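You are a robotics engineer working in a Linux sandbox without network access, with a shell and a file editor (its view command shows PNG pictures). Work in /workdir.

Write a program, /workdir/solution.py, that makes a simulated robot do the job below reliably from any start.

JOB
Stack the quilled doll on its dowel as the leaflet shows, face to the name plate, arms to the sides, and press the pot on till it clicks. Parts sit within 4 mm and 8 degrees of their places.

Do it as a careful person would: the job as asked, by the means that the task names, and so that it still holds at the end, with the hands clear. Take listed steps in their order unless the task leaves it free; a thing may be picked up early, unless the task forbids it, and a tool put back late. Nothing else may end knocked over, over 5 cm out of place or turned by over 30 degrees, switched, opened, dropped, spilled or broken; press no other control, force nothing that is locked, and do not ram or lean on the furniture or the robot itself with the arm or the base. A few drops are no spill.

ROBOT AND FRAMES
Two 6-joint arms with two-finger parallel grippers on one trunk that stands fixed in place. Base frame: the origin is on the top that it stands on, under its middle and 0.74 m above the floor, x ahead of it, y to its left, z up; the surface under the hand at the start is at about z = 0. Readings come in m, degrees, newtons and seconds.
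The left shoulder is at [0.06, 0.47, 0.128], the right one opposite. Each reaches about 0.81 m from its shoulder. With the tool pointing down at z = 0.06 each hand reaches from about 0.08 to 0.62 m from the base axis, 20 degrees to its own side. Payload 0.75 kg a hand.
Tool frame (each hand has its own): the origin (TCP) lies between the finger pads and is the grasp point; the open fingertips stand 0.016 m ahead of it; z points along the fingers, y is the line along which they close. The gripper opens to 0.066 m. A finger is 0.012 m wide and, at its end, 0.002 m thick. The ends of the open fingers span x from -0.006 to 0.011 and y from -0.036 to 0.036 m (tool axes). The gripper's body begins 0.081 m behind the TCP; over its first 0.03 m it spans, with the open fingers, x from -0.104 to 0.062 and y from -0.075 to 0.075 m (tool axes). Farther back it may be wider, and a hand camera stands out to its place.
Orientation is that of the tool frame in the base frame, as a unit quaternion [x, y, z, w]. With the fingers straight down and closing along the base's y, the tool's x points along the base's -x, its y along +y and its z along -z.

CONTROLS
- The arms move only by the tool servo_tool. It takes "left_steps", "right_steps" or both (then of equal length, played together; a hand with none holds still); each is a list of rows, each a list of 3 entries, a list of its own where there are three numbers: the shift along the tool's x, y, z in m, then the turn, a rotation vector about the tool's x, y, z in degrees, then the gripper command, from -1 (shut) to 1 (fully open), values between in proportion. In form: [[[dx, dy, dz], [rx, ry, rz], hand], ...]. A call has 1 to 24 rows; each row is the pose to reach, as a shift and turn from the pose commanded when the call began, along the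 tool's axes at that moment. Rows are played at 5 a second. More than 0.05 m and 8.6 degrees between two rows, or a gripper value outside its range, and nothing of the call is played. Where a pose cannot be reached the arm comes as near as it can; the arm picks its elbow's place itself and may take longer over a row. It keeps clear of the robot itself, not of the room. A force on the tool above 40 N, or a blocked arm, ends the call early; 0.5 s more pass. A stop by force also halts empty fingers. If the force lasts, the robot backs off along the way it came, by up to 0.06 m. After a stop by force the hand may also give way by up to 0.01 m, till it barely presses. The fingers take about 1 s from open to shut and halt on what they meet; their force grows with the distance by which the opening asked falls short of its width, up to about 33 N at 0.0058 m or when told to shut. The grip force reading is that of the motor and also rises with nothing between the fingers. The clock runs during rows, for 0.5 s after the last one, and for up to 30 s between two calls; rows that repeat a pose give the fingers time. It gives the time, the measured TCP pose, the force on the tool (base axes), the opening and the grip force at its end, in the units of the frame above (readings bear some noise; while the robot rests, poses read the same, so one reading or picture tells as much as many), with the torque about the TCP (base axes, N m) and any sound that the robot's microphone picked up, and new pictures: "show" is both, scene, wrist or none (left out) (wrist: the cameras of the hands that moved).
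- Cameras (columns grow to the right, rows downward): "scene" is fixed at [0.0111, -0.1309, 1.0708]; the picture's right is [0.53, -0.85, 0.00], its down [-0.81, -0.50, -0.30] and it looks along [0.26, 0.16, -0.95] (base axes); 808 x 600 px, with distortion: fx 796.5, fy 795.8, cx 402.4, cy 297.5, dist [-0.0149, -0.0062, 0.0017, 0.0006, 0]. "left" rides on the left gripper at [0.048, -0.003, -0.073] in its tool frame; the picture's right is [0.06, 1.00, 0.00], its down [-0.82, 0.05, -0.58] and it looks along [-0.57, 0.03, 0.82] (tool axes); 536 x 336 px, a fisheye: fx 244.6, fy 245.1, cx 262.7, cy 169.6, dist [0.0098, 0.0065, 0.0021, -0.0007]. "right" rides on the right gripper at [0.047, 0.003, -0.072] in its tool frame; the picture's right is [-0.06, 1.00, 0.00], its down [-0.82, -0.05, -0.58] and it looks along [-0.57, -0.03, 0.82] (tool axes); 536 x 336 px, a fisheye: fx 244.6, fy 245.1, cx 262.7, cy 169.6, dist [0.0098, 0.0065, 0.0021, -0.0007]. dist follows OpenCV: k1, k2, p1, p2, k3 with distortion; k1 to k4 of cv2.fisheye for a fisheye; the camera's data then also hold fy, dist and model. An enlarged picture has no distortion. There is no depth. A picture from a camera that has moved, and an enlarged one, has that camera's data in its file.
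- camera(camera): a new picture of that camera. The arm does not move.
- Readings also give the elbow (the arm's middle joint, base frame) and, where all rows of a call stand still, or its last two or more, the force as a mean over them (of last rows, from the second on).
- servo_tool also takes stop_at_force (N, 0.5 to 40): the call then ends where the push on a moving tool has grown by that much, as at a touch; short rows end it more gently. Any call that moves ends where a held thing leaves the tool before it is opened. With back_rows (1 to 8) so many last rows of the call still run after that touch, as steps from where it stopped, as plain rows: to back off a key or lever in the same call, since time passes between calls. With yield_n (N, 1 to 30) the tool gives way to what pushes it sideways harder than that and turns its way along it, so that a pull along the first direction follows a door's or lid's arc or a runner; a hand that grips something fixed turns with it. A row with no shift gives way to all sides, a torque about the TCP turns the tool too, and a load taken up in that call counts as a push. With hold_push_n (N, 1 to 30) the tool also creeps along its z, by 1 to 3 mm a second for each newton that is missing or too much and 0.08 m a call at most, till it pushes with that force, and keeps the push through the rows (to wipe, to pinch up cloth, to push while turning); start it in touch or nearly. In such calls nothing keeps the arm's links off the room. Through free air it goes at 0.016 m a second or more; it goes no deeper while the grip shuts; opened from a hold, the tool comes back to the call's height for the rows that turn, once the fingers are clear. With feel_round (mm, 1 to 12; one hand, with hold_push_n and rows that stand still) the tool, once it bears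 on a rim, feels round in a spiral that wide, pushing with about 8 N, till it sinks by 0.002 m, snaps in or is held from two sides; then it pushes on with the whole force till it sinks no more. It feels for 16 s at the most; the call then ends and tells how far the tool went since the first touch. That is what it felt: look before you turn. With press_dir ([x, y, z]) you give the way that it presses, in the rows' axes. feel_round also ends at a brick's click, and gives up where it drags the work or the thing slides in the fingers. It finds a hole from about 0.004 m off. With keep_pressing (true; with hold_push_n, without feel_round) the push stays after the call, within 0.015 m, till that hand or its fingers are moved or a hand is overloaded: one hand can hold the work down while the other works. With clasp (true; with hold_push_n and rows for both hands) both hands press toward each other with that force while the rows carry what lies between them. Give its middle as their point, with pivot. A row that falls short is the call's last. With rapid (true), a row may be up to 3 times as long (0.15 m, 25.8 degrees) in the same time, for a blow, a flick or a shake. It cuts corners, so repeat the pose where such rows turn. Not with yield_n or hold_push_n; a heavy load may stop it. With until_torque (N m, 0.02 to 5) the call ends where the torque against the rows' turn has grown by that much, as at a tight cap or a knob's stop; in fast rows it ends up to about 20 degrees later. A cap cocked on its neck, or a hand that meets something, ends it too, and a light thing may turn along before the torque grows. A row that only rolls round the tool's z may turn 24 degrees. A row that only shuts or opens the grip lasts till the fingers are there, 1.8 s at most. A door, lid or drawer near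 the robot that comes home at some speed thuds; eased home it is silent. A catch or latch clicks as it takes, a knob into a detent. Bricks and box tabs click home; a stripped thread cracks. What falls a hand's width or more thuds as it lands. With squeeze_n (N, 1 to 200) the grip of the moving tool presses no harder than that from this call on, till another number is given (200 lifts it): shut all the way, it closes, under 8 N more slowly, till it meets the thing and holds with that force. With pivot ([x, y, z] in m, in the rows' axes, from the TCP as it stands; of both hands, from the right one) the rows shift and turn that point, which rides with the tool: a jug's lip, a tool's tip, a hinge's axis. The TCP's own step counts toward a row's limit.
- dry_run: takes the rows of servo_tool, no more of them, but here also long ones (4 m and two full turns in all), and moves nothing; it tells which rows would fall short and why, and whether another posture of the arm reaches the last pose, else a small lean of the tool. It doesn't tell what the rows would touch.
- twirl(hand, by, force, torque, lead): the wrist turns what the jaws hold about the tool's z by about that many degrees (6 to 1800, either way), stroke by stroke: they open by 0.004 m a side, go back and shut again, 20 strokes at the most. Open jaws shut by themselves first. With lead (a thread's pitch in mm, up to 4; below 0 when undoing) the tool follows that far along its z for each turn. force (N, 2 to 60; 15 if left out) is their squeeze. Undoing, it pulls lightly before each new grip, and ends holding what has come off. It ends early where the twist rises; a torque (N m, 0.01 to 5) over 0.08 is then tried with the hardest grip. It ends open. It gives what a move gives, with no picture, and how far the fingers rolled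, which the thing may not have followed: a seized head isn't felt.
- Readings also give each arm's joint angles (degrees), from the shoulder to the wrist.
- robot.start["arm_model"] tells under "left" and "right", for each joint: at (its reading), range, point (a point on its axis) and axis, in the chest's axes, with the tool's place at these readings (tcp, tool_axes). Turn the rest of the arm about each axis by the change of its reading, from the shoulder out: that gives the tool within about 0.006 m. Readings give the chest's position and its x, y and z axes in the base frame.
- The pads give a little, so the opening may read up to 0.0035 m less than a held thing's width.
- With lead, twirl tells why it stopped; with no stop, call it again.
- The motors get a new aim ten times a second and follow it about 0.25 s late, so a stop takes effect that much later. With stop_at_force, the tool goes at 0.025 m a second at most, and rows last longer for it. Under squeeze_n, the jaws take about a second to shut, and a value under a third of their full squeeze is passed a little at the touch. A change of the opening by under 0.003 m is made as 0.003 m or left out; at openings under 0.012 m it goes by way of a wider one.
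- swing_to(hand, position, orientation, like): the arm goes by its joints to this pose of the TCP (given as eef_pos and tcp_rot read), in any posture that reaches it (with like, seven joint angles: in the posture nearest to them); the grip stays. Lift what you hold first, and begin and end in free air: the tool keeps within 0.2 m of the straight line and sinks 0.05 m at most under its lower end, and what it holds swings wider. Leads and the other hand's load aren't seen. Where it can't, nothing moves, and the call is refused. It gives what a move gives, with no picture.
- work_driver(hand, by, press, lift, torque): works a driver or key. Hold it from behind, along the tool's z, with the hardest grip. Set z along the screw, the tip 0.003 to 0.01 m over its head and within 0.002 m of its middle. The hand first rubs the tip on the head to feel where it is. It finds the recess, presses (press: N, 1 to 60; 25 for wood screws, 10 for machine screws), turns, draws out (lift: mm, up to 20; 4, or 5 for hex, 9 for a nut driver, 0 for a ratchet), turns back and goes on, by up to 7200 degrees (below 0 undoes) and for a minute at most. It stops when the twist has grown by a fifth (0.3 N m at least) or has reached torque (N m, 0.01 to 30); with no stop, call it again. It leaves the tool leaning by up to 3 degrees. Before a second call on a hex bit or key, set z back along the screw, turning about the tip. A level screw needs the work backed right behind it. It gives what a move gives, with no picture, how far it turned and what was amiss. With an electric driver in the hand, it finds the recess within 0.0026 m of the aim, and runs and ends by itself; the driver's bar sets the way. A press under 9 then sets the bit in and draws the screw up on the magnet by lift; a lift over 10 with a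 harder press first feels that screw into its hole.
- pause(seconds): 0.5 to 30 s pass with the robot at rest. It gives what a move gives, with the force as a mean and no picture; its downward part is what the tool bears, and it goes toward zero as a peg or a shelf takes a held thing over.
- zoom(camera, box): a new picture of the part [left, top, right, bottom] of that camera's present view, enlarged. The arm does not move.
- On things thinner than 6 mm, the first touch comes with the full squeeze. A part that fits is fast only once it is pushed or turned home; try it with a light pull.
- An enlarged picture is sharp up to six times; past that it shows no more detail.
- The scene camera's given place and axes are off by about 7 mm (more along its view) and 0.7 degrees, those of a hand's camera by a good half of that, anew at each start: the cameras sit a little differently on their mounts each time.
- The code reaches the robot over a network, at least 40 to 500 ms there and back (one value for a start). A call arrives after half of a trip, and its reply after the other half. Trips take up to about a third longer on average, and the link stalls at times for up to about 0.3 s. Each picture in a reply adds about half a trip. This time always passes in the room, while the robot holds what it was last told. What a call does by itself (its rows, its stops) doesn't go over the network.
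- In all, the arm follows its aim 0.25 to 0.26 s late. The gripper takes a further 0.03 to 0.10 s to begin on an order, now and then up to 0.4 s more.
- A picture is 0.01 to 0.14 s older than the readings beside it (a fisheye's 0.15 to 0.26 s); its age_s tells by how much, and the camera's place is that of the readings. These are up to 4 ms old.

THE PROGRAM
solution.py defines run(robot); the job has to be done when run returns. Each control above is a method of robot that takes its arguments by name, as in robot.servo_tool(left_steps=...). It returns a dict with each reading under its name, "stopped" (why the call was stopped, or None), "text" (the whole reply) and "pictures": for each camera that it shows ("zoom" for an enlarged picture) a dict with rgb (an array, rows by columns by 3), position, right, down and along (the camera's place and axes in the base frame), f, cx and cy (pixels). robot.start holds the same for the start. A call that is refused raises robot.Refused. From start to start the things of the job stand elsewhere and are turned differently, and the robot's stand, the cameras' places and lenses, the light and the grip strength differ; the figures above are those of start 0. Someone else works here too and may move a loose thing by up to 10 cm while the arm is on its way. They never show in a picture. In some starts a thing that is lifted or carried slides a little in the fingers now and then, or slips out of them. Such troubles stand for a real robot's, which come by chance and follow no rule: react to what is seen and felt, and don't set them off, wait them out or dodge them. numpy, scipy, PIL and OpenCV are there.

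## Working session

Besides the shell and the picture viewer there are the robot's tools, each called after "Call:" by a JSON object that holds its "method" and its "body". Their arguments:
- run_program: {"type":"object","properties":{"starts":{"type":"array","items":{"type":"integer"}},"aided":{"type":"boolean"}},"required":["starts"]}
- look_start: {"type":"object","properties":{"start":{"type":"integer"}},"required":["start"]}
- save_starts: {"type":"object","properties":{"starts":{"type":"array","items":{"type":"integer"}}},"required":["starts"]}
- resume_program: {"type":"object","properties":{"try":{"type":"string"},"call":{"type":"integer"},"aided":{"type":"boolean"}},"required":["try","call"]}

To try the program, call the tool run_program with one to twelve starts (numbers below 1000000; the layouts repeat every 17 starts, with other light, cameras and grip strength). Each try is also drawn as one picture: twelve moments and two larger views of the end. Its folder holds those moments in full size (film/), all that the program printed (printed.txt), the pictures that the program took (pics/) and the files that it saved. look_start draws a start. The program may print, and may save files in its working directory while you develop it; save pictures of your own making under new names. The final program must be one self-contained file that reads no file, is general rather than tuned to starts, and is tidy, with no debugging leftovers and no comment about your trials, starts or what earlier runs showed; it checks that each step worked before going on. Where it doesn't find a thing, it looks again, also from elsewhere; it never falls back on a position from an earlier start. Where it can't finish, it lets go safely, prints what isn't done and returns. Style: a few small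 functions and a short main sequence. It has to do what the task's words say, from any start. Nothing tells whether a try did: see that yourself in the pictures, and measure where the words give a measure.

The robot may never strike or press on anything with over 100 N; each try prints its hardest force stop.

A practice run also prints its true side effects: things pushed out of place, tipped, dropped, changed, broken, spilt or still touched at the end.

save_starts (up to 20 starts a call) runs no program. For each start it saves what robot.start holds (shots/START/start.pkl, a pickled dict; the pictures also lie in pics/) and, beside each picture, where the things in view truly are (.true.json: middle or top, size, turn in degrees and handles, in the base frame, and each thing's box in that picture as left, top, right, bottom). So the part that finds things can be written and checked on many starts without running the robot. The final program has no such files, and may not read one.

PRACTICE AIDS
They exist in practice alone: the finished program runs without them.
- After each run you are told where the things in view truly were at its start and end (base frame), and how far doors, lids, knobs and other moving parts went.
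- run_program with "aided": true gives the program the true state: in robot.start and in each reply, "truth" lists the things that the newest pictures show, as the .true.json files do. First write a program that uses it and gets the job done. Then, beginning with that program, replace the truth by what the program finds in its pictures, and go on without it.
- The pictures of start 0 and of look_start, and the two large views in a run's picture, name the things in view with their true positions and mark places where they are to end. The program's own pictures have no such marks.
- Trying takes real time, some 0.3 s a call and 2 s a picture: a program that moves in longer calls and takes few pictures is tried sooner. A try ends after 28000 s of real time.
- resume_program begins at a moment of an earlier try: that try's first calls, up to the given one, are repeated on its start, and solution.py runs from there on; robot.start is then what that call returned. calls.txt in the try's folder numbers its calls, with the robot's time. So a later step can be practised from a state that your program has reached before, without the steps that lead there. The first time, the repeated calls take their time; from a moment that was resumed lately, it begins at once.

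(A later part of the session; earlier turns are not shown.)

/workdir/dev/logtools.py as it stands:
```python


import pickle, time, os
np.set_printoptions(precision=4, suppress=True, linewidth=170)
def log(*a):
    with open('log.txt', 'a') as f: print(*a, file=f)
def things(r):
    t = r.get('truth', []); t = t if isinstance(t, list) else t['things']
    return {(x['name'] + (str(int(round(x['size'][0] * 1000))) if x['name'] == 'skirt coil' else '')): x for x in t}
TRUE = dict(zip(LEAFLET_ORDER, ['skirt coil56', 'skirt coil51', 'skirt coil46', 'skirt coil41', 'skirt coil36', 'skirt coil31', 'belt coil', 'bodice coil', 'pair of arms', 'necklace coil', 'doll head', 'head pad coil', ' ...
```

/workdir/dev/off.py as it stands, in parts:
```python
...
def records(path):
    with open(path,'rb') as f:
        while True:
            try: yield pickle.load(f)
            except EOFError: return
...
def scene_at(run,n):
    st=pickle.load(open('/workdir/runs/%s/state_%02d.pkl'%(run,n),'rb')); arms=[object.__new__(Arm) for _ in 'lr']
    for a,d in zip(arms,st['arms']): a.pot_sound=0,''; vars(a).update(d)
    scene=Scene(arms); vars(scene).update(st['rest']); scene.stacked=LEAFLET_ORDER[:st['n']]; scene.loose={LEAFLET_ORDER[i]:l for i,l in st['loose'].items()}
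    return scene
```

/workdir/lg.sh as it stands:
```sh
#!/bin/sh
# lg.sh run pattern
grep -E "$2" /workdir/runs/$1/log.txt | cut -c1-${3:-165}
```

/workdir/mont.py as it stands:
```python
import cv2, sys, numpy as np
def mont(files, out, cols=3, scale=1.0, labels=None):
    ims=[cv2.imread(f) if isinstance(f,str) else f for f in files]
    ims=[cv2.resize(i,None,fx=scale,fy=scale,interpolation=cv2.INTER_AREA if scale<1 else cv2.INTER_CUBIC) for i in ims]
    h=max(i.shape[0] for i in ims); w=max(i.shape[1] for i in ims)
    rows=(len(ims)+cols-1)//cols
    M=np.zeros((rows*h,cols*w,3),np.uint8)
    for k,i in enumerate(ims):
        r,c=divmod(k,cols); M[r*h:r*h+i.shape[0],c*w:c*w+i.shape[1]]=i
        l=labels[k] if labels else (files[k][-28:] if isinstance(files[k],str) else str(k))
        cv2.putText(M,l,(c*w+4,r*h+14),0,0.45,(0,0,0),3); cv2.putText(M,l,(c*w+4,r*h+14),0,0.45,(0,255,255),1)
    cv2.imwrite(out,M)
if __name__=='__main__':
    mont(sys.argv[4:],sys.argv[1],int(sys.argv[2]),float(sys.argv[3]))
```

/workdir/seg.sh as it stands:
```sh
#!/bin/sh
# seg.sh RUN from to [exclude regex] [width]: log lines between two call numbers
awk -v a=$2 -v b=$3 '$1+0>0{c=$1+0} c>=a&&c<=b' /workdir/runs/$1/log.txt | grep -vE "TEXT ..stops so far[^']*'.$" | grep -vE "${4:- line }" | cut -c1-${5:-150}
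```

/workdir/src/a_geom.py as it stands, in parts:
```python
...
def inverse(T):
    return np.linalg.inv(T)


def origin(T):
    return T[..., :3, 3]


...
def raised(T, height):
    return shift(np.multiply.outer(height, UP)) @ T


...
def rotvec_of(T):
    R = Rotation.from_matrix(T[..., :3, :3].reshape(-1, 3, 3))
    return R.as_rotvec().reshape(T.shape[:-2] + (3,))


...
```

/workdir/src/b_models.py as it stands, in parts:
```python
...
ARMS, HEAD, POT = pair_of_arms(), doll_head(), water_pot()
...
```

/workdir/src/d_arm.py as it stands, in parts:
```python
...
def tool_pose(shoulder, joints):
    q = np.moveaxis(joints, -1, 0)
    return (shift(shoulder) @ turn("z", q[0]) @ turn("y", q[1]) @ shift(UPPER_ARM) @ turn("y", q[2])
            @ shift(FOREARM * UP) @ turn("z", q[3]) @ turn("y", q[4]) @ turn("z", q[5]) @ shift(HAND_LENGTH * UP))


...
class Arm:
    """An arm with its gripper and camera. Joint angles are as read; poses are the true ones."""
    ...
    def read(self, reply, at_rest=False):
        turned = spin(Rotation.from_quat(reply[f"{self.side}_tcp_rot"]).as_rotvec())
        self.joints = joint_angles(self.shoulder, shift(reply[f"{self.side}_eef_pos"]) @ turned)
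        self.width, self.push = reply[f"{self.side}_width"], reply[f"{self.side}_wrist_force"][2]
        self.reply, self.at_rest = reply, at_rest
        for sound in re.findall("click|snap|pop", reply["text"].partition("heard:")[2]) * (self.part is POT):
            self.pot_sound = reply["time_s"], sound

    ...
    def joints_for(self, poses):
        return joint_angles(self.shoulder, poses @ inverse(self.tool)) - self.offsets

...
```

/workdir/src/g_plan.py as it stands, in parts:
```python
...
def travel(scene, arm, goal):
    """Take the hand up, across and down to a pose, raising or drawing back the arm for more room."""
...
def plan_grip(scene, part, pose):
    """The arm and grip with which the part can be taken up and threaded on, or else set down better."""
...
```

```bash
cd /workdir && cat src/c_vision.py
```

```text
# ---------------------------------------------------------------- vision

TABLE_RGB = np.array([0.56, 0.62, 0.59])  # pictures are balanced so that the table has this colour
COLOURS = {  # hue, its tolerance, least and most saturation
    "red": (1, 8, 0.42, 1), "yellow": (58, 15, 0.4, 1), "teal": (165, 14, 0.34, 1),
    "orange": (29, 11, 0.56, 1), "purple": (271, 20, 0.24, 1), "pink": (324, 22, 0.14, 0.6),
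    "green": (103, 18, 0.32, 1), "blue": (215, 14, 0.34, 1), "gold": (48, 11, 0.34, 1),
    "clay": (15, 7, 0.54, 1), "skin": (26, 12, 0.3, 1), "cork": (33, 7, 0.36, 0.58),
    "wood": (12, 16, 0.1, 0.53), "brass": (50, 12, 0.33, 1), "pale": (0, 360, -1, 0.5)}
CONVINCING = {HEAD: 1.2, ARMS: 1.28}  # fits that identify these parts; plainer shapes need more
FINGER = np.array([(-3.6, 0, 16), (6.2, 0, 16), (-3.6, 2, 16), (6.2, 2, 16),
                   (-21, 3, -40), (29, 3, -40), (29, 28, -40), (29, 60, -50), (-35, 5, -75), (-35, 60, -75)]) * MM


def colour_map(rgb, colour, size=None):
    """How surely, from 0 to 1, each pixel has that colour; `size` is the thing's width in pixels."""
    hue, saturation, value = cv2.split(cv2.cvtColor(rgb, cv2.COLOR_RGB2HSV))
    warmth = rgb[..., 0] / (rgb[..., 1] + 1e-6)
    if colour in COLOURS:
        middle, tolerance, least, most = COLOURS[colour]
        margins = [(tolerance - abs(wrap(hue - middle))) / 3, (saturation - least) / 0.06,
                   (most + 0.03 - saturation) / 0.06, (value - 0.14) / 0.04]
    elif colour == "hair":
        margins = [(0.52 - value / surroundings(value, size, 75)) / 0.1, (0.4 - saturation) / 0.1,
                   np.maximum(warmth - 0.95, 0.12 - value) / 0.03]
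    elif colour == "dark":
        margins = [(0.7 - value / surroundings(value, size)) / 0.3]
    else:
        margins = [(value / surroundings(value, size) - 1.15) / 0.1, (0.16 - saturation) / 0.06,
                   (warmth - 0.93) / 0.02]
    return np.clip(0.5 + np.min(margins, axis=0), 0, 1).astype(np.float32)


def surroundings(value, size, percentile=50):
    """Brightness around each pixel."""
    small = cv2.resize(value, None, fx=6 / size, fy=6 / size, interpolation=cv2.INTER_AREA)
    return cv2.resize(percentile_filter(small, percentile, 13), value.shape[::-1]) + 0.001


def sample(image, uv, outside=np.nan):
    u, v = np.float32(uv[..., 0]), np.float32(uv[..., 1])
    return cv2.remap(image, u, v, cv2.INTER_LINEAR, borderMode=cv2.BORDER_CONSTANT, borderValue=(outside,) * 4)


def camera_pose(picture):
    T = shift(picture["position"])
    T[:3, :3] = np.column_stack([picture["right"], picture["down"], picture["along"]])
    return shift(origin(T)) @ spin(rotvec_of(T))


def table_colour(pixels):
    """The colour of the table, given pixels in which it is the commonest pale thing."""
    pixels = pixels.reshape(-1, 3).astype(float)
    pale = pixels[pixels.max(1) < 1.35 * pixels.min(1)]
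    return np.median(pale[pale[:, 1] > 0.6 * np.percentile(pale[:, 1], 70)], axis=0)


class View:
    """An undistorted picture with its camera's pose."""

    def __init__(self, picture, pose, gain):
        self.picture, self.gain, self.pose, self.eye = picture, gain.copy(), pose, origin(pose)
        self.f, self.centre = picture["f"], np.array([picture["cx"], picture["cy"]])
        self.clear = np.ones(picture["rgb"].shape[:2], np.float32)

    def balanced(self):
        return cv2.GaussianBlur(np.float32(self.picture["rgb"] * self.gain), (0, 0), 0.8)

    @cached_property
    def shades(self):
        return np.sqrt(self.balanced())

    @cached_property
    def rgb(self):
        red, green, blue = cv2.split(self.balanced())
        burnt_out = red > 250 * self.gain[0]
        return cv2.merge([np.where(burnt_out, np.maximum(red + (red - blue) / 8, green), red), green, blue])

    def project(self, points):
        local = (points - self.eye) @ self.pose[:3, :3]
        return self.centre + self.f * local[..., :2] / np.maximum(local[..., 2:], MM)

    def own_rays(self, uv):
        return unit(np.insert((uv - self.centre) / self.f, 2, 1, axis=-1))

    def rays(self, uv):
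        return rotate(self.pose, self.own_rays(uv))

    def on_level(self, uv, height):
        """The points at this height that show in these pixels."""
        rays = self.rays(uv)
        return self.eye + rays * (height - self.eye[2]) / np.minimum(rays[..., 2:], -0.01)

    def pixels_per_metre(self, point):
        return self.f / max((point - self.eye) @ self.pose[:3, 2], 0.02)

    def hide(self, points):
        """Disregard what lies behind the hull of these points."""
        ahead = points[(points - self.eye) @ self.pose[:3, 2] > 5 * MM]
        if len(ahead):
            hull = cv2.convexHull(np.int32(self.project(ahead)))
            cv2.fillConvexPoly(self.clear, hull, 0)
            cv2.polylines(self.clear, [hull], True, 0, int(3 + self.f / 100))

    def colours_at(self, points):
        """What the view shows at these points; not a number where it does not show them."""
        return sample(np.where(self.clear[..., None] > 0, self.rgb, np.float32(np.nan)), self.project(points))


def edge_offsets(view, uv, normals, reach):
    """How far along each normal the likeliest edge lies; its contrast; whether it is in sight."""
    steps = np.arange(-reach - 2, reach + 3.0)
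    line = uv[:, None] + normals[:, None] * steps[:, None]
    shades = sample(view.shades, line, 0)
    slope = np.linalg.norm(shades[:, 2:] - shades[:, :-2], axis=2)
    before, here, after = slope[:, :-2], slope[:, 1:-1], slope[:, 2:]
    clear = sample(view.clear, line, 0) > 0.99
    peaks = here * (here >= before) * (here >= after) * clear[:, :-4] * clear[:, 4:]
    best = np.arange(len(uv)), np.argmax(peaks * np.exp(-(steps[2:-2] / reach) ** 2), axis=1)
    finer = 0.5 * (before - after)[best] / np.minimum((before - 2 * here + after)[best], -1e-9)
    return best[1] - reach + np.clip(finer, -1, 1), peaks[best], clear[:, reach + 2]


def fit_edges(view, shape, pose, reaches, expected=None, firmness=(1, 1, 1, 3, 3, 3)):
    """Move a pose till the shape's outline lies on the picture's edges: (pose, how well each point fits).

    `firmness` ties it to the expected pose, in pixels for each metre and radian of departure.
    """
    expected, tie = pose if expected is None else expected, np.square(firmness, dtype=float)
    for reach in reaches:
        points, tangents = shape.outline(origin(inverse(pose) @ view.pose))
        points = transform(pose, points)
        uv = view.project(points)
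        normals = unit(view.project(points + 1e-5 * rotate(pose, tangents)) - uv)[:, ::-1] * [1, -1]
        offset, contrast, seen = edge_offsets(view, uv, normals, reach)
        slopes = np.stack([((view.project(points + 1e-6 * e) - uv) * normals).sum(1) for e in np.eye(3)], 1) / 1e-6
        J = np.c_[slopes, np.cross(points - origin(pose), slopes)]
        back = np.r_[origin(expected) - origin(pose), rotvec_of(expected @ inverse(pose))]
        step = np.zeros(6)
        for spread in np.linspace(reach, 0.3 * reach, 4):
            weight = np.minimum(contrast / 0.04, 1) ** 2 * seen / (1 + ((offset - J @ step) / spread) ** 2) ** 2
            step = np.linalg.solve(J.T * weight @ J + np.diag(tie), J.T @ (weight * offset) + tie * back)
        pose = moved_to(spin(step[3:]) @ pose, origin(pose) + step[:3])
    fits = np.minimum(contrast / 0.025, 1) ** 2 * np.exp(-((offset - J @ step) / 1.3) ** 2)
    return pose, np.pad(fits[seen], (0, max(len(seen) // 3 + 1 - seen.sum(), 0)))


class Patch:
    """The patch of a part's colour nearest to where the part is expected in a view."""

    def __init__(self, view, part, near):
        self.view, self.part, self.distance = view, part, np.linalg.norm(near - view.eye)
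        self.noise, size = np.random.default_rng(0), 2 * part.radius * view.pixels_per_metre(near)
        expected = view.project(near)
        sure = {colour: colour_map(view.rgb, colour, size) for colour in set(part.paint)}
        mask = np.uint8(cv2.GaussianBlur(sure[part.colour] * view.clear, (0, 0), size / 50) > 0.5)
        labels = cv2.connectedComponents(cv2.dilate(mask, np.ones((int(size / 12) + 1,) * 2)))[1] * mask
        patches = [(np.argwhere(labels == i).mean(0)[::-1], area) for i, area in enumerate(np.bincount(labels.ravel()))
                   if i and 0.05 < area / size ** 2 < 2.2] or [(expected, size ** 2)]
        self.centre, self.area = min(patches, key=lambda patch: np.linalg.norm(patch[0] - expected) - patch[1] ** 0.5)
        self.reward = {colour: np.minimum(2 * sure[colour] - 1, 1 if colour == part.colour else 0.1) * view.clear
                       for colour in sure}

    def cover(self, poses):
        """Pixels of the part's surface points in each pose, the area that each covers, and how well it is lit."""
        points, normals = transform(poses, self.part.points), rotate(poses, self.part.normals)
        sight = self.view.eye - points
        depth = -sight @ self.view.pose[:3, 2]
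        area = np.maximum((normals * sight).sum(-1), 0) * (self.part.spacing * self.view.f) ** 2 / depth ** 3
        area *= ~self.part.screened[np.argmax(origin(inverse(poses) @ self.view.pose) @ DIRECTIONS.T, axis=1)]
        return self.view.project(points), area, np.clip(normals[..., 2] + 0.25, 0.25, 1)

    def centred(self, turns, lit_only=False):
        """Poses with these rotations in which the part, or its lit side, lies over the patch."""
        poses = moved_to(turns, self.view.eye + self.distance * self.view.rays(self.centre))
        uv, area, lit = self.cover(poses)
        area = area * (self.part.paint == self.part.colour) * (lit > 0.5 * lit_only) + 1e-9
        middle = (uv * area[..., None]).sum(1) / area.sum(1)[:, None]
        return moved_to(turns, self.view.eye + self.distance * self.view.rays(2 * self.centre - middle))

    def match(self, poses):
        """About 1 for a pose that explains the patch exactly; a wrong colour counts less in the shade."""
        uv, area, lit = self.cover(poses)
        reward = np.zeros(area.shape)
        for colour in self.reward:
            reward[:, self.part.paint == colour] = sample(self.reward[colour], uv[:, self.part.paint == colour], 0)
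        return (np.maximum(reward, -lit) * area).sum(1) / self.area

    def jiggled(self, pose, scale, count):
        moves = rotate(self.view.pose, self.noise.normal(size=(count, 3)) * [0.6 * MM, 0.6 * MM, 4 * MM] * scale)
        return moved_to(spin(self.noise.normal(size=(count, 3)) * 0.1 * scale) @ pose, origin(pose) + moves)

    def polish(self, pose):
        for scale in np.geomspace(1, 0.25, 6):
            tries = self.jiggled(pose, scale, 80)
            best = tries[np.argsort(-self.match(tries))[:8]]
            pose = moved_to(spin(rotvec_of(best @ inverse(pose)).mean(0)) @ pose, origin(best).mean(0))
        return pose


def difference(part, a, b):
    """Degrees between two poses of a part, leaving out the turns that make no difference."""
    between = inverse(a) @ b
    tilt = abs(wrap(tilt_of(between), 180)) if part.two_sided else tilt_of(between)
    return np.maximum(tilt, abs(wrap(yaw_of(between), part.period))) if part.period else tilt


def likeliest_poses(patch, count):
    """The best of all ways that the part could lie, no two of them alike."""
    turns = spin(Rotation.random(2400 if patch.part.period else 400, 0).as_rotvec())
    batches = [patch.centred(batch) for batch in turns.reshape(-1, 200, 4, 4)]
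    poses, chosen = np.vstack(batches)[np.argsort(-np.hstack([patch.match(batch) for batch in batches]))], []
    while len(chosen) < count:
        chosen.append(poses[0])
        poses = poses[difference(patch.part, poses[0], poses) > 20]
    return chosen


def turned_like(part, pose, other):
    """Of the poses in which the part looks the same, the one nearest to another pose."""
    if part.two_sided and pose[:3, 2] @ other[:3, 2] < 0:
        pose = pose @ turn("x", 180)
    off = yaw_of(inverse(pose) @ other)
    return pose @ turn("z", off - wrap(off, part.period) if part.period else off)


def facing(patch, pose, guess):
    """The head's ball fits however it is turned: find the turn that its face and bun bear out."""
    starts = pose @ turn("x", [[0], [180]]) @ turn("z", range(0, 360, 8))
    poses, fits = zip(*(fit_edges(patch.view, HEAD, start, (6, 3)) for start in np.vstack(starts)))
    poses, evidence = np.array(poses), np.array([(fit - 0.3).sum() for fit in fits])
    surprise = np.minimum(difference(HEAD, guess, poses) / 10, 4) + tilt_of(inverse(guess) @ poses) / 20
    return poses[np.argmax(evidence + 100 * patch.match(poses) - surprise)]


def ranked_fits(view, part, guess):
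    """Poses that the part may have near the guess, best first, each with how well it fits (up to 2)."""
    patch = Patch(view, part, origin(guess))

    def fitted(start, first_reaches=(12, 8)):
        pose, _ = fit_edges(view, part, start, first_reaches, firmness=(1, 1, 1, 60, 60, 60))
        pose, fits = fit_edges(view, part, pose, (5, 4, 3, 3, 2, 2))
        surprise = min(difference(part, guess, pose) / 20 + apart(guess, pose) / 0.02, 1)
        sunk = max(-3 * MM - transform(pose, part.points)[:, 2].min(), 0)
        return fits.mean() + np.clip(patch.match(pose[None])[0], 0.7 - surprise, 0.9) - surprise / 25 - 30 * sunk, pose

    found = [fitted(T) for T in (guess, *patch.centred(guess[None]), *patch.centred(guess[None], lit_only=True))]
    if max(fit for fit, _ in found) < 1.6:
        found += [fitted(patch.polish(T)) for T in likeliest_poses(patch, 5)]
    if part is ARMS:
        found += [fitted(T) for T in max(found, key=lambda entry: entry[0])[1] @ turn("y", range(15, 360, 15))]
    for _ in range(6):
        found.sort(key=lambda entry: -entry[0])
        if 0.9 < found[0][0] < 1.55:
            found += [fitted(T) for _, pose in found[:4] for T in patch.jiggled(pose, 1.2, 2)]
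    found.sort(key=lambda entry: -entry[0])
    if part is HEAD and found[0][0] > 0.9:
        fit, pose = fitted(facing(patch, found[0][1], guess), [3])
        if fit > found[0][0] - 0.12 * (difference(HEAD, found[0][1], pose) > 10):
            found.insert(0, (fit, pose))
    return found


def locate(view, part, guess, enough=2):
    """The pose of a part near the guess, however it is turned; a poorer fit is `enough` if it is as guessed."""
    for fit, pose in ranked_fits(view, part, guess):
        as_guessed = difference(part, guess, pose) < 15 and apart(guess, pose) < 9 * MM
        if fit > CONVINCING.get(part, 1.38) and apart(guess, pose) < 0.035 or as_guessed and fit > enough:
            return turned_like(part, pose, guess)
    raise Setback(f"the {part.name} is not in view")


def blue_part_at(view, pose):
    """Tell the bodice from the pair of arms, whose middle looks much like it."""
    as_bodice, as_arms = (ranked_fits(view, part, pose)[0][0] for part in (BODICE, ARMS))
    return BODICE if as_bodice > as_arms + 0.25 else ARMS
```

```bash
cd /workdir && ./seg.sh 020_start31 585 645 'line' 170; ls runs/020_start31/ | grep -E 'o_06[0-4]'; ls runs/020_start31 runs/020_start31/film | grep -v '^o_'
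```

```text
586 ## MOVED necklace coil [0.176, -0.036, 0.136] [0.175, -0.037, 0.128] 0
590   is_seated (178.2 -37.7 129.7) t0.6 y179.5 share 0.63 fit [1.26] [175 -37 128] t0 y72
  SEATED necklace ([0.3, -0.4, 0.1], 0.6) t=1471
590 STATE 10
590 PLAN head pick 0.15 right tilt 140 heading 150 [ 46. -14. 149.  -5.  48.  13.]
593   approach (205.6 -340.1 16.0) t138.6 y17.3 share 0.58 fit [1.48] [ 206 -339   13] t139 y18
601   measure_hold (205.1 -339.9 56.9) t137.4 y17.7 share 0.58 fit [1.48] [ 205 -338   54] t138 y18
      hold [-0.3 -0.1  8.7] axis [40.4  0.4] w 0.027 15.1
601 !! thread_on the head needs another grip 
604   measure_hold (205.8 -338.9 57.4) t137.3 y18.9 share 0.58 fit [1.49] [ 206 -338   54] t138 y18
      hold [-0.4 -0.   8.8] axis [40.5 -0.4] w 0.027 14.9
611 ## MOVED doll head [0.303, -0.053, 0.017] [0.305, -0.049, 0.014] 110
617   stand (177.2 -37.6 1.6) t0.0 y179.5 tilt 0.6 share 0.68 [176 -37  90] t0 y179
618   is_seated (148.7 -29.4 135.4) t124.2 y-27.9 share 0.36 fit [1.22] [305 -50  13] t114 y-99
!! NOT SEATED head ([131.3, -16.2, -125.5], 118.0) t=1547
622   examine (310.5 -48.4 15.0) t113.2 y-99.6 share 0.65 fit [1.51] [305 -50  13] t114 y-99
625   examine (310.9 -47.8 16.1) t113.5 y-99.5 share 0.64 fit [1.54] [305 -50  13] t114 y-99
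625 !! plan_grip no hand can get at the head 
631   stand (178.7 -38.6 1.5) t0.0 y179.4 tilt 0.3 share 0.68 [176 -37  90] t0 y179
632   is_seated (206.8 -20.7 147.5) t111.1 y-136.4 share 0.38 fit [1.25] [305 -50  13] t114 y-99
!! NOT SEATED head ([28.1, 18.0, 1.0], 111.1) t=1593
635 !! locate the head is not in view [0.58]
637   examine (310.3 -48.3 16.5) t110.7 y-91.0 share 0.55 fit [1.51] [305 -50  13] t114 y-99
642   examine (310.7 -47.9 15.9) t113.5 y-99.6 share 0.66 fit [1.55] [305 -50  13] t114 y-99
642 !! plan_grip no hand can get at the head 
o_0601_measure_hold_head.jpg
o_0604_measure_hold_head.jpg
o_0617_stand.jpg
o_0618_is_seated_head.jpg
o_0622_examine_head.jpg
o_0625_examine_head.jpg
o_0631_stand.jpg
o_0632_is_seated_head.jpg
o_0635_FAIL_head.jpg
o_0637_examine_head.jpg
o_0642_examine_head.jpg
o_0646_stand.jpg
o_0647_FAIL_head.jpg
runs/020_start31:
calls.txt
film
film.png
fits.pkl
log.txt
pics
printed.txt
scenes.pkl
solution.py
state_00.pkl
state_01.pkl
state_02.pkl
state_03.pkl
state_04.pkl
state_05.pkl
state_06.pkl
state_07.pkl
state_08.pkl
state_09.pkl
state_10.pkl

runs/020_start31/film:
00_0s.png
01_38s.png
02_87s.png
03_144s.png
04_221s.png
05_314s.png
06_490s.png
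07_678s.png
08_834s.png
09_978s.png
10_1215s.png
11_1374s.png
```

```bash
cd /workdir && python mont.py v/a.png 2 1 runs/020_start31/film/11_1374s.png runs/020_start31/o_0622_examine_head.jpg runs/020_start31/o_0618_is_seated_head.jpg runs/020_start31/o_0632_is_seated_head.jpg
```

```text
(no output)
```

View /workdir/v/a.png

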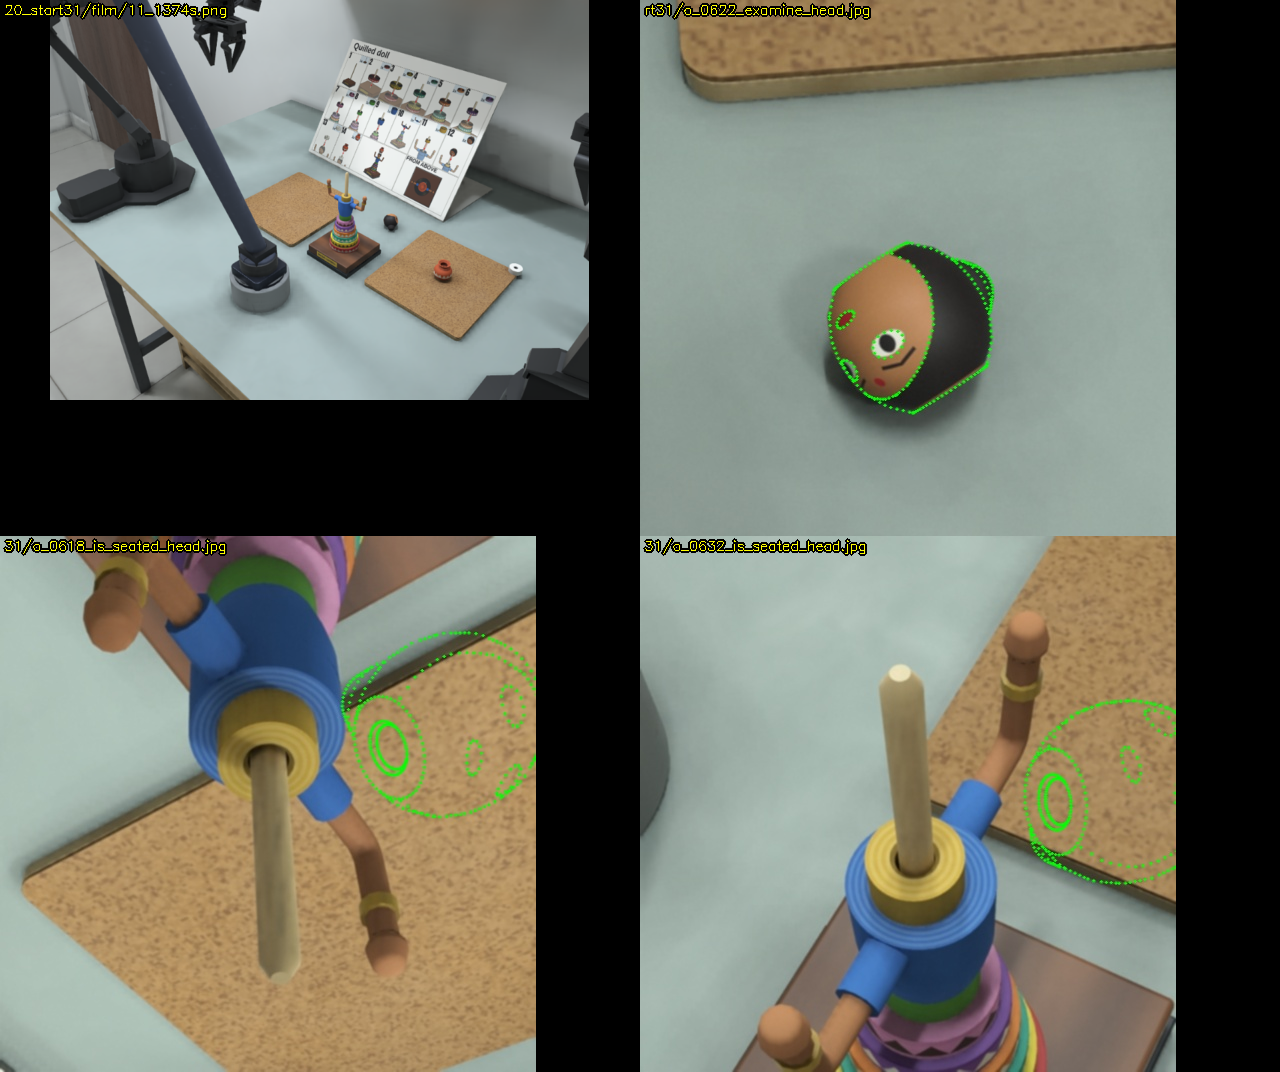

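```bash
cd /workdir && for s in 4 5 25 32 17 23 27; do echo "== $s"; ./lg.sh 020_start$s '!!|TURNED|TEXT|real time' 150; done; cat dev/t23.py; cat dev/t5.py
```

```text
== 4
108 !! locate the bodice is not in view [1.24, 1.61, 1.35]
110 !! locate the bodice is not in view [1.35]
406 !! sight_stand the stand is not where it was [0.49, '(187.2 -25.8 -3.2) t0.5 y175.6']
645    TEXT ['heard: snap']
real time 1523 cpu 113 mem 503
== 5
!! MISSED TIP (-1.2 -0.4 181.4) t0.2 y-80.4
!! MISSED TIP (-1.8 1.3 181.9) t2.8 y-79.8
553 ## TURNED pair of arms 78.0 77.0
591 ## TURNED pair of arms 77.0 78.0
601    TEXT ['right hand out of reach, approached as far as the arm can: row 13 (row 13: the arm is stretched; short by 0.01 m and 0.0 degrees)']
601 !! travel the robot refused: row 1 steps farther than a row can; nothing moved 
605 !! locate the head is not in view [0.53]
!! NOT SEATED head ([98.4, 104.3, -124.3], 134.1) t=1514
620    TEXT ['right hand out of reach, approached as far as the arm can: row 8 (row 8: the arm is stretched; short by 0.029 m and 0.0 degrees)']
671 !! take_hold the head pad does not lie still 
678 !! locate the head pad is not in view [0.53]
!! NOT SEATED head pad ([56.1, -88.2, -147.4], 7.9) t=1749
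752    TEXT ['heard: snap']
real time 2006 cpu 146 mem 505
== 25
107 !! locate the pair of arms is not in view [0.98]
109 !! locate the pair of arms is not in view [0.97]
593 !! sight_stand the stand is not where it was [0.5, '(229.3 -24.0 1.2) t0.5 y169.7']
601 !! sight_stand the stand is not where it was [0.43, '(231.1 -26.6 -8.3) t0.2 y169.5']
602 !! sight_stand the stand is not where it was [0.49, '(230.9 -26.1 -6.2) t0.3 y168.9']
664    TEXT ['heard: snap']
real time 1641 cpu 145 mem 503
== 32
94 !! locate the head is not in view [1.15]
96 !! locate the head is not in view [1.27]
97 !! locate the head is not in view [0.34]
98 !! locate the head is not in view [0.64]
101 !! locate the head is not in view [0.74]
103 !! locate the head is not in view [1.17]
104 !! locate the head is not in view [0.69]
105 !! locate the head is not in view [1.22]
109 !! locate the head is not in view [0.37]
111 !! locate the head is not in view [0.72]
128 !! locate the pair of arms is not in view [0.92]
130 !! locate the pair of arms is not in view [0.94]
297 !! locate the teal skirt coil is not in view [0.7]
!! NOT SEATED teal skirt coil ([0.2, -0.3, 14.7], 0.3) t=805
673    TEXT ['heard: snap']
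674 ## TURNED doll head -98.0 -97.0
real time 1987 cpu 137 mem 515
== 17
109 !! locate the pair of arms is not in view [0.73]
111 !! locate the pair of arms is not in view [0.74]
134 !! locate the orange skirt coil is not in view [1.36]
284 !! locate the teal skirt coil is not in view [0.65]
!! NOT SEATED teal skirt coil ([0.0, -0.1, 5.7], 0.2) t=700
!! MISSED TIP (1.3 2.0 182.2) t0.9 y161.1
439 !! locate the belt is not in view [0.58]
444 !! locate the belt is not in view [0.09]
!! NOT SEATED belt ([-29.6, -119.3, -77.4], 0.0) t=1080
447 !! locate the belt is not in view [0.21]
627 ## TURNED doll head -90.0 -89.0
701    TEXT ['heard: snap']
real time 1910 cpu 123 mem 503
== 23
111 !! locate the bodice is not in view [1.24, 1.63, 1.2]
113 !! locate the bodice is not in view [1.23]
126 !! locate the pink skirt coil is not in view [0.64]
208 !! take_hold the yellow skirt coil does not lie still 
215 !! locate the yellow skirt coil is not in view [1.22]
!! NOT SEATED yellow skirt coil ([2.8, 105.2, -23.9], 7.0) t=509
235 !! take_hold the yellow skirt coil does not lie still 
242 !! locate the yellow skirt coil is not in view [0.2]
!! NOT SEATED yellow skirt coil ([5.4, 103.9, -23.5], 7.7) t=599
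706    TEXT ['heard: snap']
real time 1775 cpu 145 mem 501
== 27
97 !! locate the head is not in view [0.88]
104 !! locate the pair of arms is not in view [1.22]
106 !! locate the pair of arms is not in view [1.2]
665    TEXT ['heard: snap']
real time 1586 cpu 125 mem 520
exec(open('/workdir/dev/off.py').read())
F=[];Tt=[]
for n,v,a in fits('01[79]_*','part',lambda c,a:a[0]==10 and a[4]=='examine' and a[3]):
    R=[r for r in ranked_fits(v,HEAD,shift(origin(a[1]))) if apart(r[1],a[1])<0.035] or [(0,a[1])]; f,T=R[0]
    if np.linalg.norm(origin(a[1])-a[3]['centre'])<0.025:
        Tt.append(f)
        if abs(tilt_of(T)-a[3]['tilt'])>6 or f<1.3: print(n,'%.2f'%f,fmt(T),a[3]['tilt'])
    else: F.append(max(r[0] for r in R))
print('true',len(Tt),np.sort(Tt)[:8].round(2),np.median(Tt),'false',len(F),np.sort(F)[-6:].round(2))
exec(open('/workdir/dev/off.py').read())
ims=[]
for run in sys.argv[1:]:
    arms,views,TH=calibrated(run); sc=Scene(arms); t=time.time(); sc.map(views); print(run,'%.1fs'%(time.time()-t),[(origin(a.tool)*1000).round(1) for a in arms])
    for a in arms: a.joints=a.joints_for(a.home)
    print('  leaflet',origin(sc.leaflet@shift([.0965,0,0]))[:2]-TH['doll leaflet']['centre'][:2],wrap(yaw_of(sc.leaflet)-90-TH['doll leaflet']['yaw']).round(),'stand',origin(sc.stand)[:2]-TH['doll stand']['centre'][:2],wrap(yaw_of(sc.stand)+90-TH['doll stand']['yaw']).round(),len(sc.boards))
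    print('  ',{p.colour:[int(1000*np.linalg.norm(origin(T)[:2]-TH[TRUE[p]]['centre'][:2])) for T in sc.loose[p]] for p in LEAFLET_ORDER})
    sc.loose[ARMS]=[shift(np.array(TH[TRUE[ARMS]]['centre'])-[0,0,0.013])@turn('z',TH[TRUE[ARMS]]['yaw']-90)]; sc.loose[BODICE]=[shift(np.array(TH[TRUE[BODICE]]['centre'])+[0,0,0.005])]
    out=[];t=time.time()
    for p in LEAFLET_ORDER:
        T=sc.loose[p][0] if p.colour=='blue' else shift(TH[TRUE[p]]['centre'])@turn('z',TH[TRUE[p]]['yaw']-90)
        try:
            a,g=plan_grip(sc,p,T); c,r=threading_cost(sc,a,p,sc.seat(p)@turn('z',np.arange(0,360,p.period or 10))@g); out.append('%s %s %.1f/%.1f t%d s%d'%(p.colour,a.side[0],pick_cost(sc,a,p,(T@g)[None])[0],c.min(),np.degrees(np.arctan2(g[2,0],-g[2,2])).round(),r[c.argmin()]*1000))
            if p is HEAD: a.part,a.hold=p,inverse(g); t1=time.time(); h=resting_place(sc,a); out.append('REST %s %.1fs'%(origin(h),time.time()-t1)); a.part=None
        except Setback as e: out.append(str(e))
        sc.stacked.append(p); del sc.loose[p]
    print('  ',' | '.join(out),'%.1fs'%(time.time()-t))
```

```bash
cd /workdir && ./seg.sh 020_start5 592 625 'xxx' 150; echo; ./seg.sh 020_start5 660 672 'line' 150; echo; ./seg.sh 020_start23 195 236 'line' 150; ./seg.sh 020_start31 294 306 'line' 150
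```

```text
592 ## MOVED necklace coil [0.289, -0.03, 0.134] [0.289, -0.03, 0.128] 0
593      line z160.7 err [ 1.3 -0.5 -0.4] F [5.9, 10.3, 0.0] 0.0252
594      line z209.0 err [-0.3  0.  -2.4] F [-0.9, 0.2, -7.0] 0.0252
596   is_seated (289.5 -29.4 128.4) t0.1 y168.4 share 0.66 fit [1.45] [289 -29 128] t0 y150
  SEATED necklace ([-0.0, 0.9, -0.3], 0.1) t=1487
596 STATE 10
596 PLAN head pick 0.22 right tilt 35 heading 170 [ 50.  53.  49.  32.  64. 104.]
600   approach (388.4 74.4 21.7) t0.4 y-57.5 share 0.69 fit [1.58] [385  79  21] t0 y-57
600 PLAN head pick 0.26 left tilt 14 heading 160 [-53.  49.  52.   8.  92.  24.]
601    TEXT ['right hand out of reach, approached as far as the arm can: row 13 (row 13: the arm is stretched; short by 0.01 m and 0.0 degrees)']
601 !! travel the robot refused: row 1 steps farther than a row can; nothing moved 
604   stand (289.9 -29.9 0.3) t0.0 y168.4 tilt 0.2 share 0.73 [289 -29  90] t0 y168
605 !! locate the head is not in view [0.53]
!! NOT SEATED head ([98.4, 104.3, -124.3], 134.1) t=1514
610   examine (388.1 73.3 21.2) t1.0 y-57.7 share 0.64 fit [1.54] [385  79  21] t0 y-57
615   examine (388.7 71.3 25.0) t1.0 y-58.0 share 0.68 fit [1.57] [385  79  21] t0 y-57
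615 PLAN head pick 0.22 right tilt 35 heading 170 [ 50.  53.  49.  32.  64. 104.]
619   approach (388.3 74.5 21.6) t0.3 y-57.5 share 0.67 fit [1.56] [385  79  21] t0 y-57
619 PLAN head pick 0.25 right tilt 35 heading 170 [ 50.  55.  47.  32.  65. 104.]
620    TEXT ['right hand out of reach, approached as far as the arm can: row 8 (row 8: the arm is stretched; short by 0.029 m and 0.0 degrees)']
622   approach (388.0 73.7 23.0) t0.3 y-57.6 share 0.73 fit [1.63] [385  79  21] t0 y-57
624      line z51.4 err [ 5.8 -0.4  9.3] F [-14.1, -14.7, -0.4] 0.041
625      line z51.4 err [ 0.2  0.2 -3.5] F [12.0, 15.0, -0.6] 0.041

661   is_seated (287.0 -31.0 145.3) t1.3 y169.6 share 0.56 fit [1.42] [292 -30 145] t0 y169
  SEATED head ([-2.0, -2.4, -1.2], 1.5) t=1708
661 STATE 11
661 PLAN head pad pick 0.82 right tilt 35 heading 120 [ 36.  26. 102.  41.  56.  68.]
665   approach (344.0 -121.5 12.5) t8.0 y-0.5 share 0.75 fit [1.63] [ 344 -121   13] t0 y56
665 PLAN head pad pick 0.18 right tilt 21 heading 130 [39. 29. 93. 29. 65. 72.]
668   approach (344.3 -121.3 12.7) t2.9 y-0.3 share 0.76 fit [1.64] [ 344 -121   13] t0 y56
668 PLAN head pad pick 0.82 right tilt 35 heading 120 [ 36.  26. 102.  41.  56.  68.]
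671   approach (343.9 -121.2 12.2) t7.9 y-0.6 share 0.76 fit [1.64] [ 344 -121   13] t0 y56
671 !! take_hold the head pad does not lie still 

195   is_seated (122.2 -13.9 28.7) t0.7 y170.5 share 0.66 fit [1.56] [126 -11  29] t0 y52
  SEATED red skirt coil ([0.5, 0.6, -1.7], 0.7) t=445
195 STATE 1
195 PLAN yellow skirt coil pick 0.70 left tilt 42 heading -160 [-60.  23. 112. -44.  64. -52.]
198   approach (126.4 90.5 14.7) t7.4 y0.0 share 0.74 fit [1.63] [130  93  13] t0 y-82
198 PLAN yellow skirt coil pick 0.73 left tilt 49 heading -40 [-99.   9. 136.  85.  33.  46.]
203   approach (126.5 90.2 13.3) t0.1 y0.0 share 0.90 fit [1.77] [130  93  13] t0 y-82
203 PLAN yellow skirt coil pick 0.70 left tilt 42 heading -160 [-60.  23. 112. -44.  64. -52.]
208   approach (126.7 90.2 14.4) t7.0 y0.2 share 0.75 fit [1.63] [130  93  13] t0 y-82
208 !! take_hold the yellow skirt coil does not lie still 
214   stand (123.9 -15.0 0.9) t0.0 y170.6 tilt 0.7 share 0.79 [125 -11  90] t0 y171
215 !! locate the yellow skirt coil is not in view [1.22]
!! NOT SEATED yellow skirt coil ([2.8, 105.2, -23.9], 7.0) t=509
220   examine (126.3 90.2 13.2) t0.2 y0.2 share 0.79 fit [1.68] [130  93  13] t0 y-82
220 PLAN yellow skirt coil pick 0.70 left tilt 42 heading -160 [-60.  23. 112. -44.  63. -52.]
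225   approach (126.5 90.3 14.5) t7.6 y0.3 share 0.75 fit [1.63] [130  93  13] t0 y-82
225 PLAN yellow skirt coil pick 0.85 left tilt 49 heading -40 [-99.   9. 137.  87.  33.  44.]
230   approach (126.4 90.1 13.1) t0.2 y0.3 share 0.90 fit [1.78] [130  93  13] t0 y-82
230 PLAN yellow skirt coil pick 0.70 left tilt 42 heading -160 [-60.  23. 112. -44.  63. -53.]
235   approach (126.5 90.2 14.5) t7.7 y0.5 share 0.75 fit [1.63] [130  93  13] t0 y-82
235 !! take_hold the yellow skirt coil does not lie still 
294   approach (289.3 -58.6 6.7) t6.5 y0.4 share 0.72 fit [1.6] [286 -58   5] t0 y9
294 PLAN orange skirt coil pick 0.23 right tilt -21 heading -130 [ 61.  23. 101.  -2.  42.  17.]
300   approach (289.4 -58.7 6.5) t0.4 y0.4 share 0.79 fit [1.68] [286 -58   5] t0 y9
300 PLAN orange skirt coil pick 0.74 left tilt 42 heading -120 [-53.  41.  79. -51.  54. -84.]
306   approach (289.2 -58.5 6.4) t6.2 y0.7 share 0.72 fit [1.61] [286 -58   5] t0 y9
306 !! take_hold the orange skirt coil does not lie still 
```

```bash
cd /workdir && ./seg.sh 020_start17 418 452 'xxx' 150; ./seg.sh 020_start17 278 290 'xxx' 150; ./seg.sh 020_start32 290 303 'xxx' 150
```

```text
418      line z200.0 err [-0.8 -0.4 -0.2] F [0.5, -0.1, 3.7] 0.03
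419      line z195.5 err [-0.3  0.1  0.5] F [-0.6, 0.1, 3.2] 0.03
420      line z191.3 err [ 1.2 -0.1  1. ] F [-1.6, 2.5, 2.6] 0.03
421      line z187.0 err [0.7 0.3 0.8] F [3.4, -2.0, 4.5] 0.03
423   measure_hold (252.0 -77.6 177.2) t0.2 y-169.0 share 0.82 fit [1.72] [251 -80 176] t1 y12
      hold [-1.2  0.2 13.2] axis [41.9  0.4] w 0.03 14.4
424      line z170.9 err [-0.2  0.5 -1.7] F [1.4, -1.1, 4.1] 0.03
425      line z154.2 err [ 0.1 -0.2  0.8] F [1.1, -0.2, 4.0] 0.03
426      line z137.5 err [-0.   0.  -0.5] F [0.7, -0.9, 3.8] 0.03
427      line z120.9 err [ 0.2 -0.1 -0.7] F [1.4, 0.9, 4.8] 0.03
428      line z104.2 err [-0.  -0.2  0.7] F [1.1, 0.5, 4.1] 0.03
429 ## MOVED skirt coil31 [0.251, -0.08, 0.094] [0.251, -0.08, 0.079] 0
430      line z122.9 err [-0.6 -0.2 -5.9] F [7.4, -12.7, -1.1] 0.039
431      line z163.0 err [ 2.4 -0.1  0.2] F [0.0, -0.5, -4.9] 0.039
432      line z209.0 err [0.4 0.  1. ] F [0.8, -0.6, -5.3] 0.039
434   is_seated (252.1 -77.6 80.6) t1.7 y179.9 share 0.68 fit [1.52] [251 -80  79] t0 y14
  SEATED pink skirt coil ([-0.2, -0.3, -1.1], 1.7) t=1050
434 STATE 6
434 PLAN belt pick 0.70 right tilt 42 heading -30 [ 83.  17. 121. -41.  68. -38.]
437 ## MOVED belt coil [0.22, -0.2, 0.013] [0.223, -0.201, 0.013] 0
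438 ## MOVED belt coil [0.223, -0.201, 0.013] [0.278, -0.215, 0.013] 0
439 !! locate the belt is not in view [0.58]
440      line z61.7 err [ 0.  -0.2 -0.2] F [0.0, 1.9, 4.3] 0.0657
443   stand (250.5 -79.4 1.4) t0.0 y-179.8 tilt 0.5 share 0.79 [251 -79  90] t0 y-180
444 !! locate the belt is not in view [0.09]
!! NOT SEATED belt ([-29.6, -119.3, -77.4], 0.0) t=1080
447 !! locate the belt is not in view [0.21]
449   examine (279.5 -213.9 13.3) t0.4 y0.0 share 0.81 fit [1.7] [ 278 -215   13] t0 y179
449 PLAN belt pick 0.70 right tilt 42 heading -20 [ 74.  14. 127. -52.  57. -46.]
452   approach (279.3 -213.6 13.8) t0.1 y0.0 share 0.88 fit [1.77] [ 278 -215   13] t0 y179
278 ## MOVED skirt coil46 [0.252, -0.079, 0.055] [0.252, -0.079, 0.049] 0
279      line z83.7 err [-0.4 -0.2 -6.1] F [7.4, -11.9, -3.6] 0.054
280      line z121.4 err [1.2 0.7 2.4] F [0.2, -1.3, -4.8] 0.054
281      line z165.2 err [-0.4 -1.  -0.1] F [1.1, 0.1, -6.5] 0.054
282      line z209.0 err [-0.  -0.5 -0.7] F [-0.6, -0.7, -5.0] 0.054
284 !! locate the teal skirt coil is not in view [0.65]
!! NOT SEATED teal skirt coil ([0.0, -0.1, 5.7], 0.2) t=700
285      line z249.2 err [-1.3  0.4 -3.4] F [-4.3, 5.2, -5.6] 0.066
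289   stand (252.5 -80.2 1.5) t0.0 y-179.9 tilt 0.6 share 0.75 [251 -79  90] t0 y-180
290   is_seated (252.5 -78.7 49.1) t0.2 y-179.9 share 0.71 fit [1.61] [252 -79  49] t0 y-166
  SEATED teal skirt coil ([-0.0, 1.5, -1.4], 0.2) t=716
290 STATE 3
290 PLAN orange skirt coil pick 1.30 left tilt 49 heading -100 [-34.  31. 101. -71.  47. -69.]
290      line z73.2 err [ 0.1 -0.4  0.1] F [0.9, 2.0, 6.0] 0.0449
291 ## MOVED skirt coil46 [0.207, -0.042, 0.064] [0.207, -0.042, 0.049] 0
292      line z90.8 err [ 0.8 -0.9 -5.1] F [5.5, -11.0, -2.7] 0.0538
293      line z126.8 err [-0.2  0.1  0.8] F [-0.2, -0.8, -6.6] 0.0538
294      line z167.9 err [-0.4 -0.  -0.4] F [0.6, -0.9, -6.0] 0.0538
295      line z209.0 err [-0.   0.1  0.7] F [0.4, -0.2, -5.2] 0.0538
297 !! locate the teal skirt coil is not in view [0.7]
!! NOT SEATED teal skirt coil ([0.2, -0.3, 14.7], 0.3) t=805
298      line z250.2 err [-0.1  0.1 -1. ] F [-0.1, 0.3, -6.2] 0.0659
302   stand (205.9 -40.9 -1.1) t0.0 y172.9 tilt 0.4 share 0.68 [207 -41  90] t0 y173
303   is_seated (206.2 -40.3 47.7) t0.4 y172.9 share 0.79 fit [1.69] [207 -42  49] t0 y98
  SEATED teal skirt coil ([0.4, 0.6, -0.2], 0.4) t=822
303 STATE 3
303 PLAN orange skirt coil pick 0.70 left tilt 42 heading -180 [-24.  16. 126. -13.  77. -14.]
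```

```bash
cd /workdir && cat src/a_geom.py src/b_models.py src/c_vision.py src/d_arm.py > solution.py && cat >> solution.py <<'E'
def run(robot):
    for side in ('right','left'):
        a=Arm(robot,side)
        for sh,wr in ((20,100),(45,70),(60,70)):
            out=[]
            for el in (50,45,40,35,30,25,20):
                j=np.array([50*-a.sign,sh,el,20,wr,0.])
                T=inverse(tool_pose(a.shoulder,a.joints))@tool_pose(a.shoulder,j)
                r=robot.dry_run(**{side+'_steps':[[origin(T).tolist(),np.degrees(rotvec_of(T)).tolist(),1]]})
                m=re.search(r'short by [\d.]+ m and [\d.]+',r['text']); out.append((el,m.group(0)[9:] if m else 'ok'))
            print(side,sh,out)
    print(r['text'][:400])
E
```

```text
(no output)
```

Call:
{"method": "run_program", "body": {"starts": [5], "aided": true}}

```text
start 5: the program ran to its end; ended at 8 s after 42 calls; force stops 0; side effects: none; picture: runs/021_start5/film.png
truly, at the start (base frame, m): doll stand middle [0.287, -0.027, 0.09], turned -102.0 degrees; skirt coil middle [0.423, 0.205, 0.013], turned 59.0 degrees; skirt coil middle [0.169, 0.124, 0.005], turned -161.0 degrees; skirt coil middle [0.421, 0.299, 0.005], turned -12.0 degrees; skirt coil middle [0.285, 0.176, 0.013], turned 76.0 degrees; skirt coil middle [0.39, 0.009, 0.005], turned -143.0 degrees; skirt coil middle [0.319, 0.31, 0.005], turned -79.0 degrees; belt coil middle [0.295, -0.146, 0.013], turned 38.0 degrees; bodice coil middle [0.282, -0.257, 0.018], turned 134.0 degrees; pair of arms middle [0.421, -0.263, 0.026], turned 93.0 degrees; necklace coil middle [0.481, -0.178, 0.005], turned 132.0 degrees; doll head middle [0.385, 0.079, 0.021], turned 33.0 degrees; head pad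 coil middle [0.343, -0.122, 0.013], turned 146.0 degrees; water pot middle [0.34, -0.21, 0.024], turned -90.0 degrees; board of doll parts middle [0.34, -0.21, 0.004], turned -90.0 degrees; board of skirt coils middle [0.34, 0.16, 0.004], turned -90.0 degrees
truly, at the end (base frame, m): doll stand middle [0.287, -0.027, 0.09], turned -102.0 degrees; skirt coil middle [0.423, 0.205, 0.013], turned 59.0 degrees; skirt coil middle [0.169, 0.124, 0.005], turned -161.0 degrees; skirt coil middle [0.421, 0.299, 0.005], turned -12.0 degrees; skirt coil middle [0.285, 0.176, 0.013], turned 76.0 degrees; skirt coil middle [0.39, 0.009, 0.005], turned -143.0 degrees; skirt coil middle [0.319, 0.31, 0.005], turned -79.0 degrees; belt coil middle [0.295, -0.146, 0.013], turned 38.0 degrees; bodice coil middle [0.282, -0.257, 0.018], turned 134.0 degrees; pair of arms middle [0.421, -0.263, 0.026], turned 93.0 degrees; necklace coil middle [0.481, -0.178, 0.005], turned 132.0 degrees; doll head middle [0.385, 0.079, 0.021], turned 33.0 degrees; head pad coil middle [0.343, -0.122, 0.013], turned 146.0 degrees; water pot middle [0.34, -0.21, 0.024], turned -90.0 degrees; board of doll parts middle [0.34, -0.21, 0.004], turned -90.0 degrees; board of skirt coils middle [0.34, 0.16, 0.004], turned -90.0 degrees
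right 20 [(50, 'ok'), (45, 'ok'), (40, 'ok'), (35, 'ok'), (30, 'ok'), (25, 'ok'), (20, 'ok')]
right 45 [(50, 'ok'), (45, 'ok'), (40, 'ok'), (35, 'ok'), (30, 'ok'), (25, 'ok'), (20, 'ok')]
right 60 [(50, 'ok'), (45, 'ok'), (40, 'ok'), (35, 'ok'), (30, 'ok'), (25, 'ok'), (20, 'ok')]
left 20 [(50, 'ok'), (45, 'ok'), (40, 'ok'), (35, 'ok'), (30, 'ok'), (25, 'ok'), (20, 'ok')]
left 45 [(50, 'ok'), (45, 'ok'), (40, 'ok'), (35, 'ok'), (30, 'ok'), (25, 'ok'), (20, 'ok')]
left 60 [(50, 'ok'), (45, 'ok'), (40, 'ok'), (35, 'ok'), (30, 'ok'), (25, 'ok'), (20, 'ok')]
every row is in reach
```

```bash
cd /workdir && grep -nE '^ ?(60[0-2]|619|62[01])\b' runs/020_start5/calls.txt | cut -c1-400; cat > dev/t30.py <<'E'
exec(open('/workdir/dev/off.py').read())
sc=scene_at('020_start5',10)
a=sc.arms[1]
R=[r for r in records('/workdir/runs/020_start5/scenes.pkl') if r[0]==10]
pose=R[-1][1]; arm,g=plan_grip(sc,HEAD,pose)
goal=raised(pose@g,0.04); a.joints=a.joints_for(goal); sc.arms[0].joints=sc.arms[0].joints_for(sc.arms[0].home)
a.swing=lambda *s: print(np.round(s))
print(a.joints.round(), a.offsets.round(1)); travel(sc,a,goal)
E
python dev/t30.py
```

```text
600:600 958.4 s zoom
601:601 963.9 s servo_tool
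602:602 967.3 s servo_tool
619:619 1012.2 s zoom
620:620 1016.8 s servo_tool
621:621 1018.0 s pause
[ 56.  66.  11.   8.  92. 133.] [-0.9  0.1 -0.1  2.   0.5  1.1]
[[ 56.  41.  25.   9. 105. 136.]
 [ 56.  41.  25.   9. 105. 136.]
 [ 56.  66.  11.   8.  92. 133.]]
```

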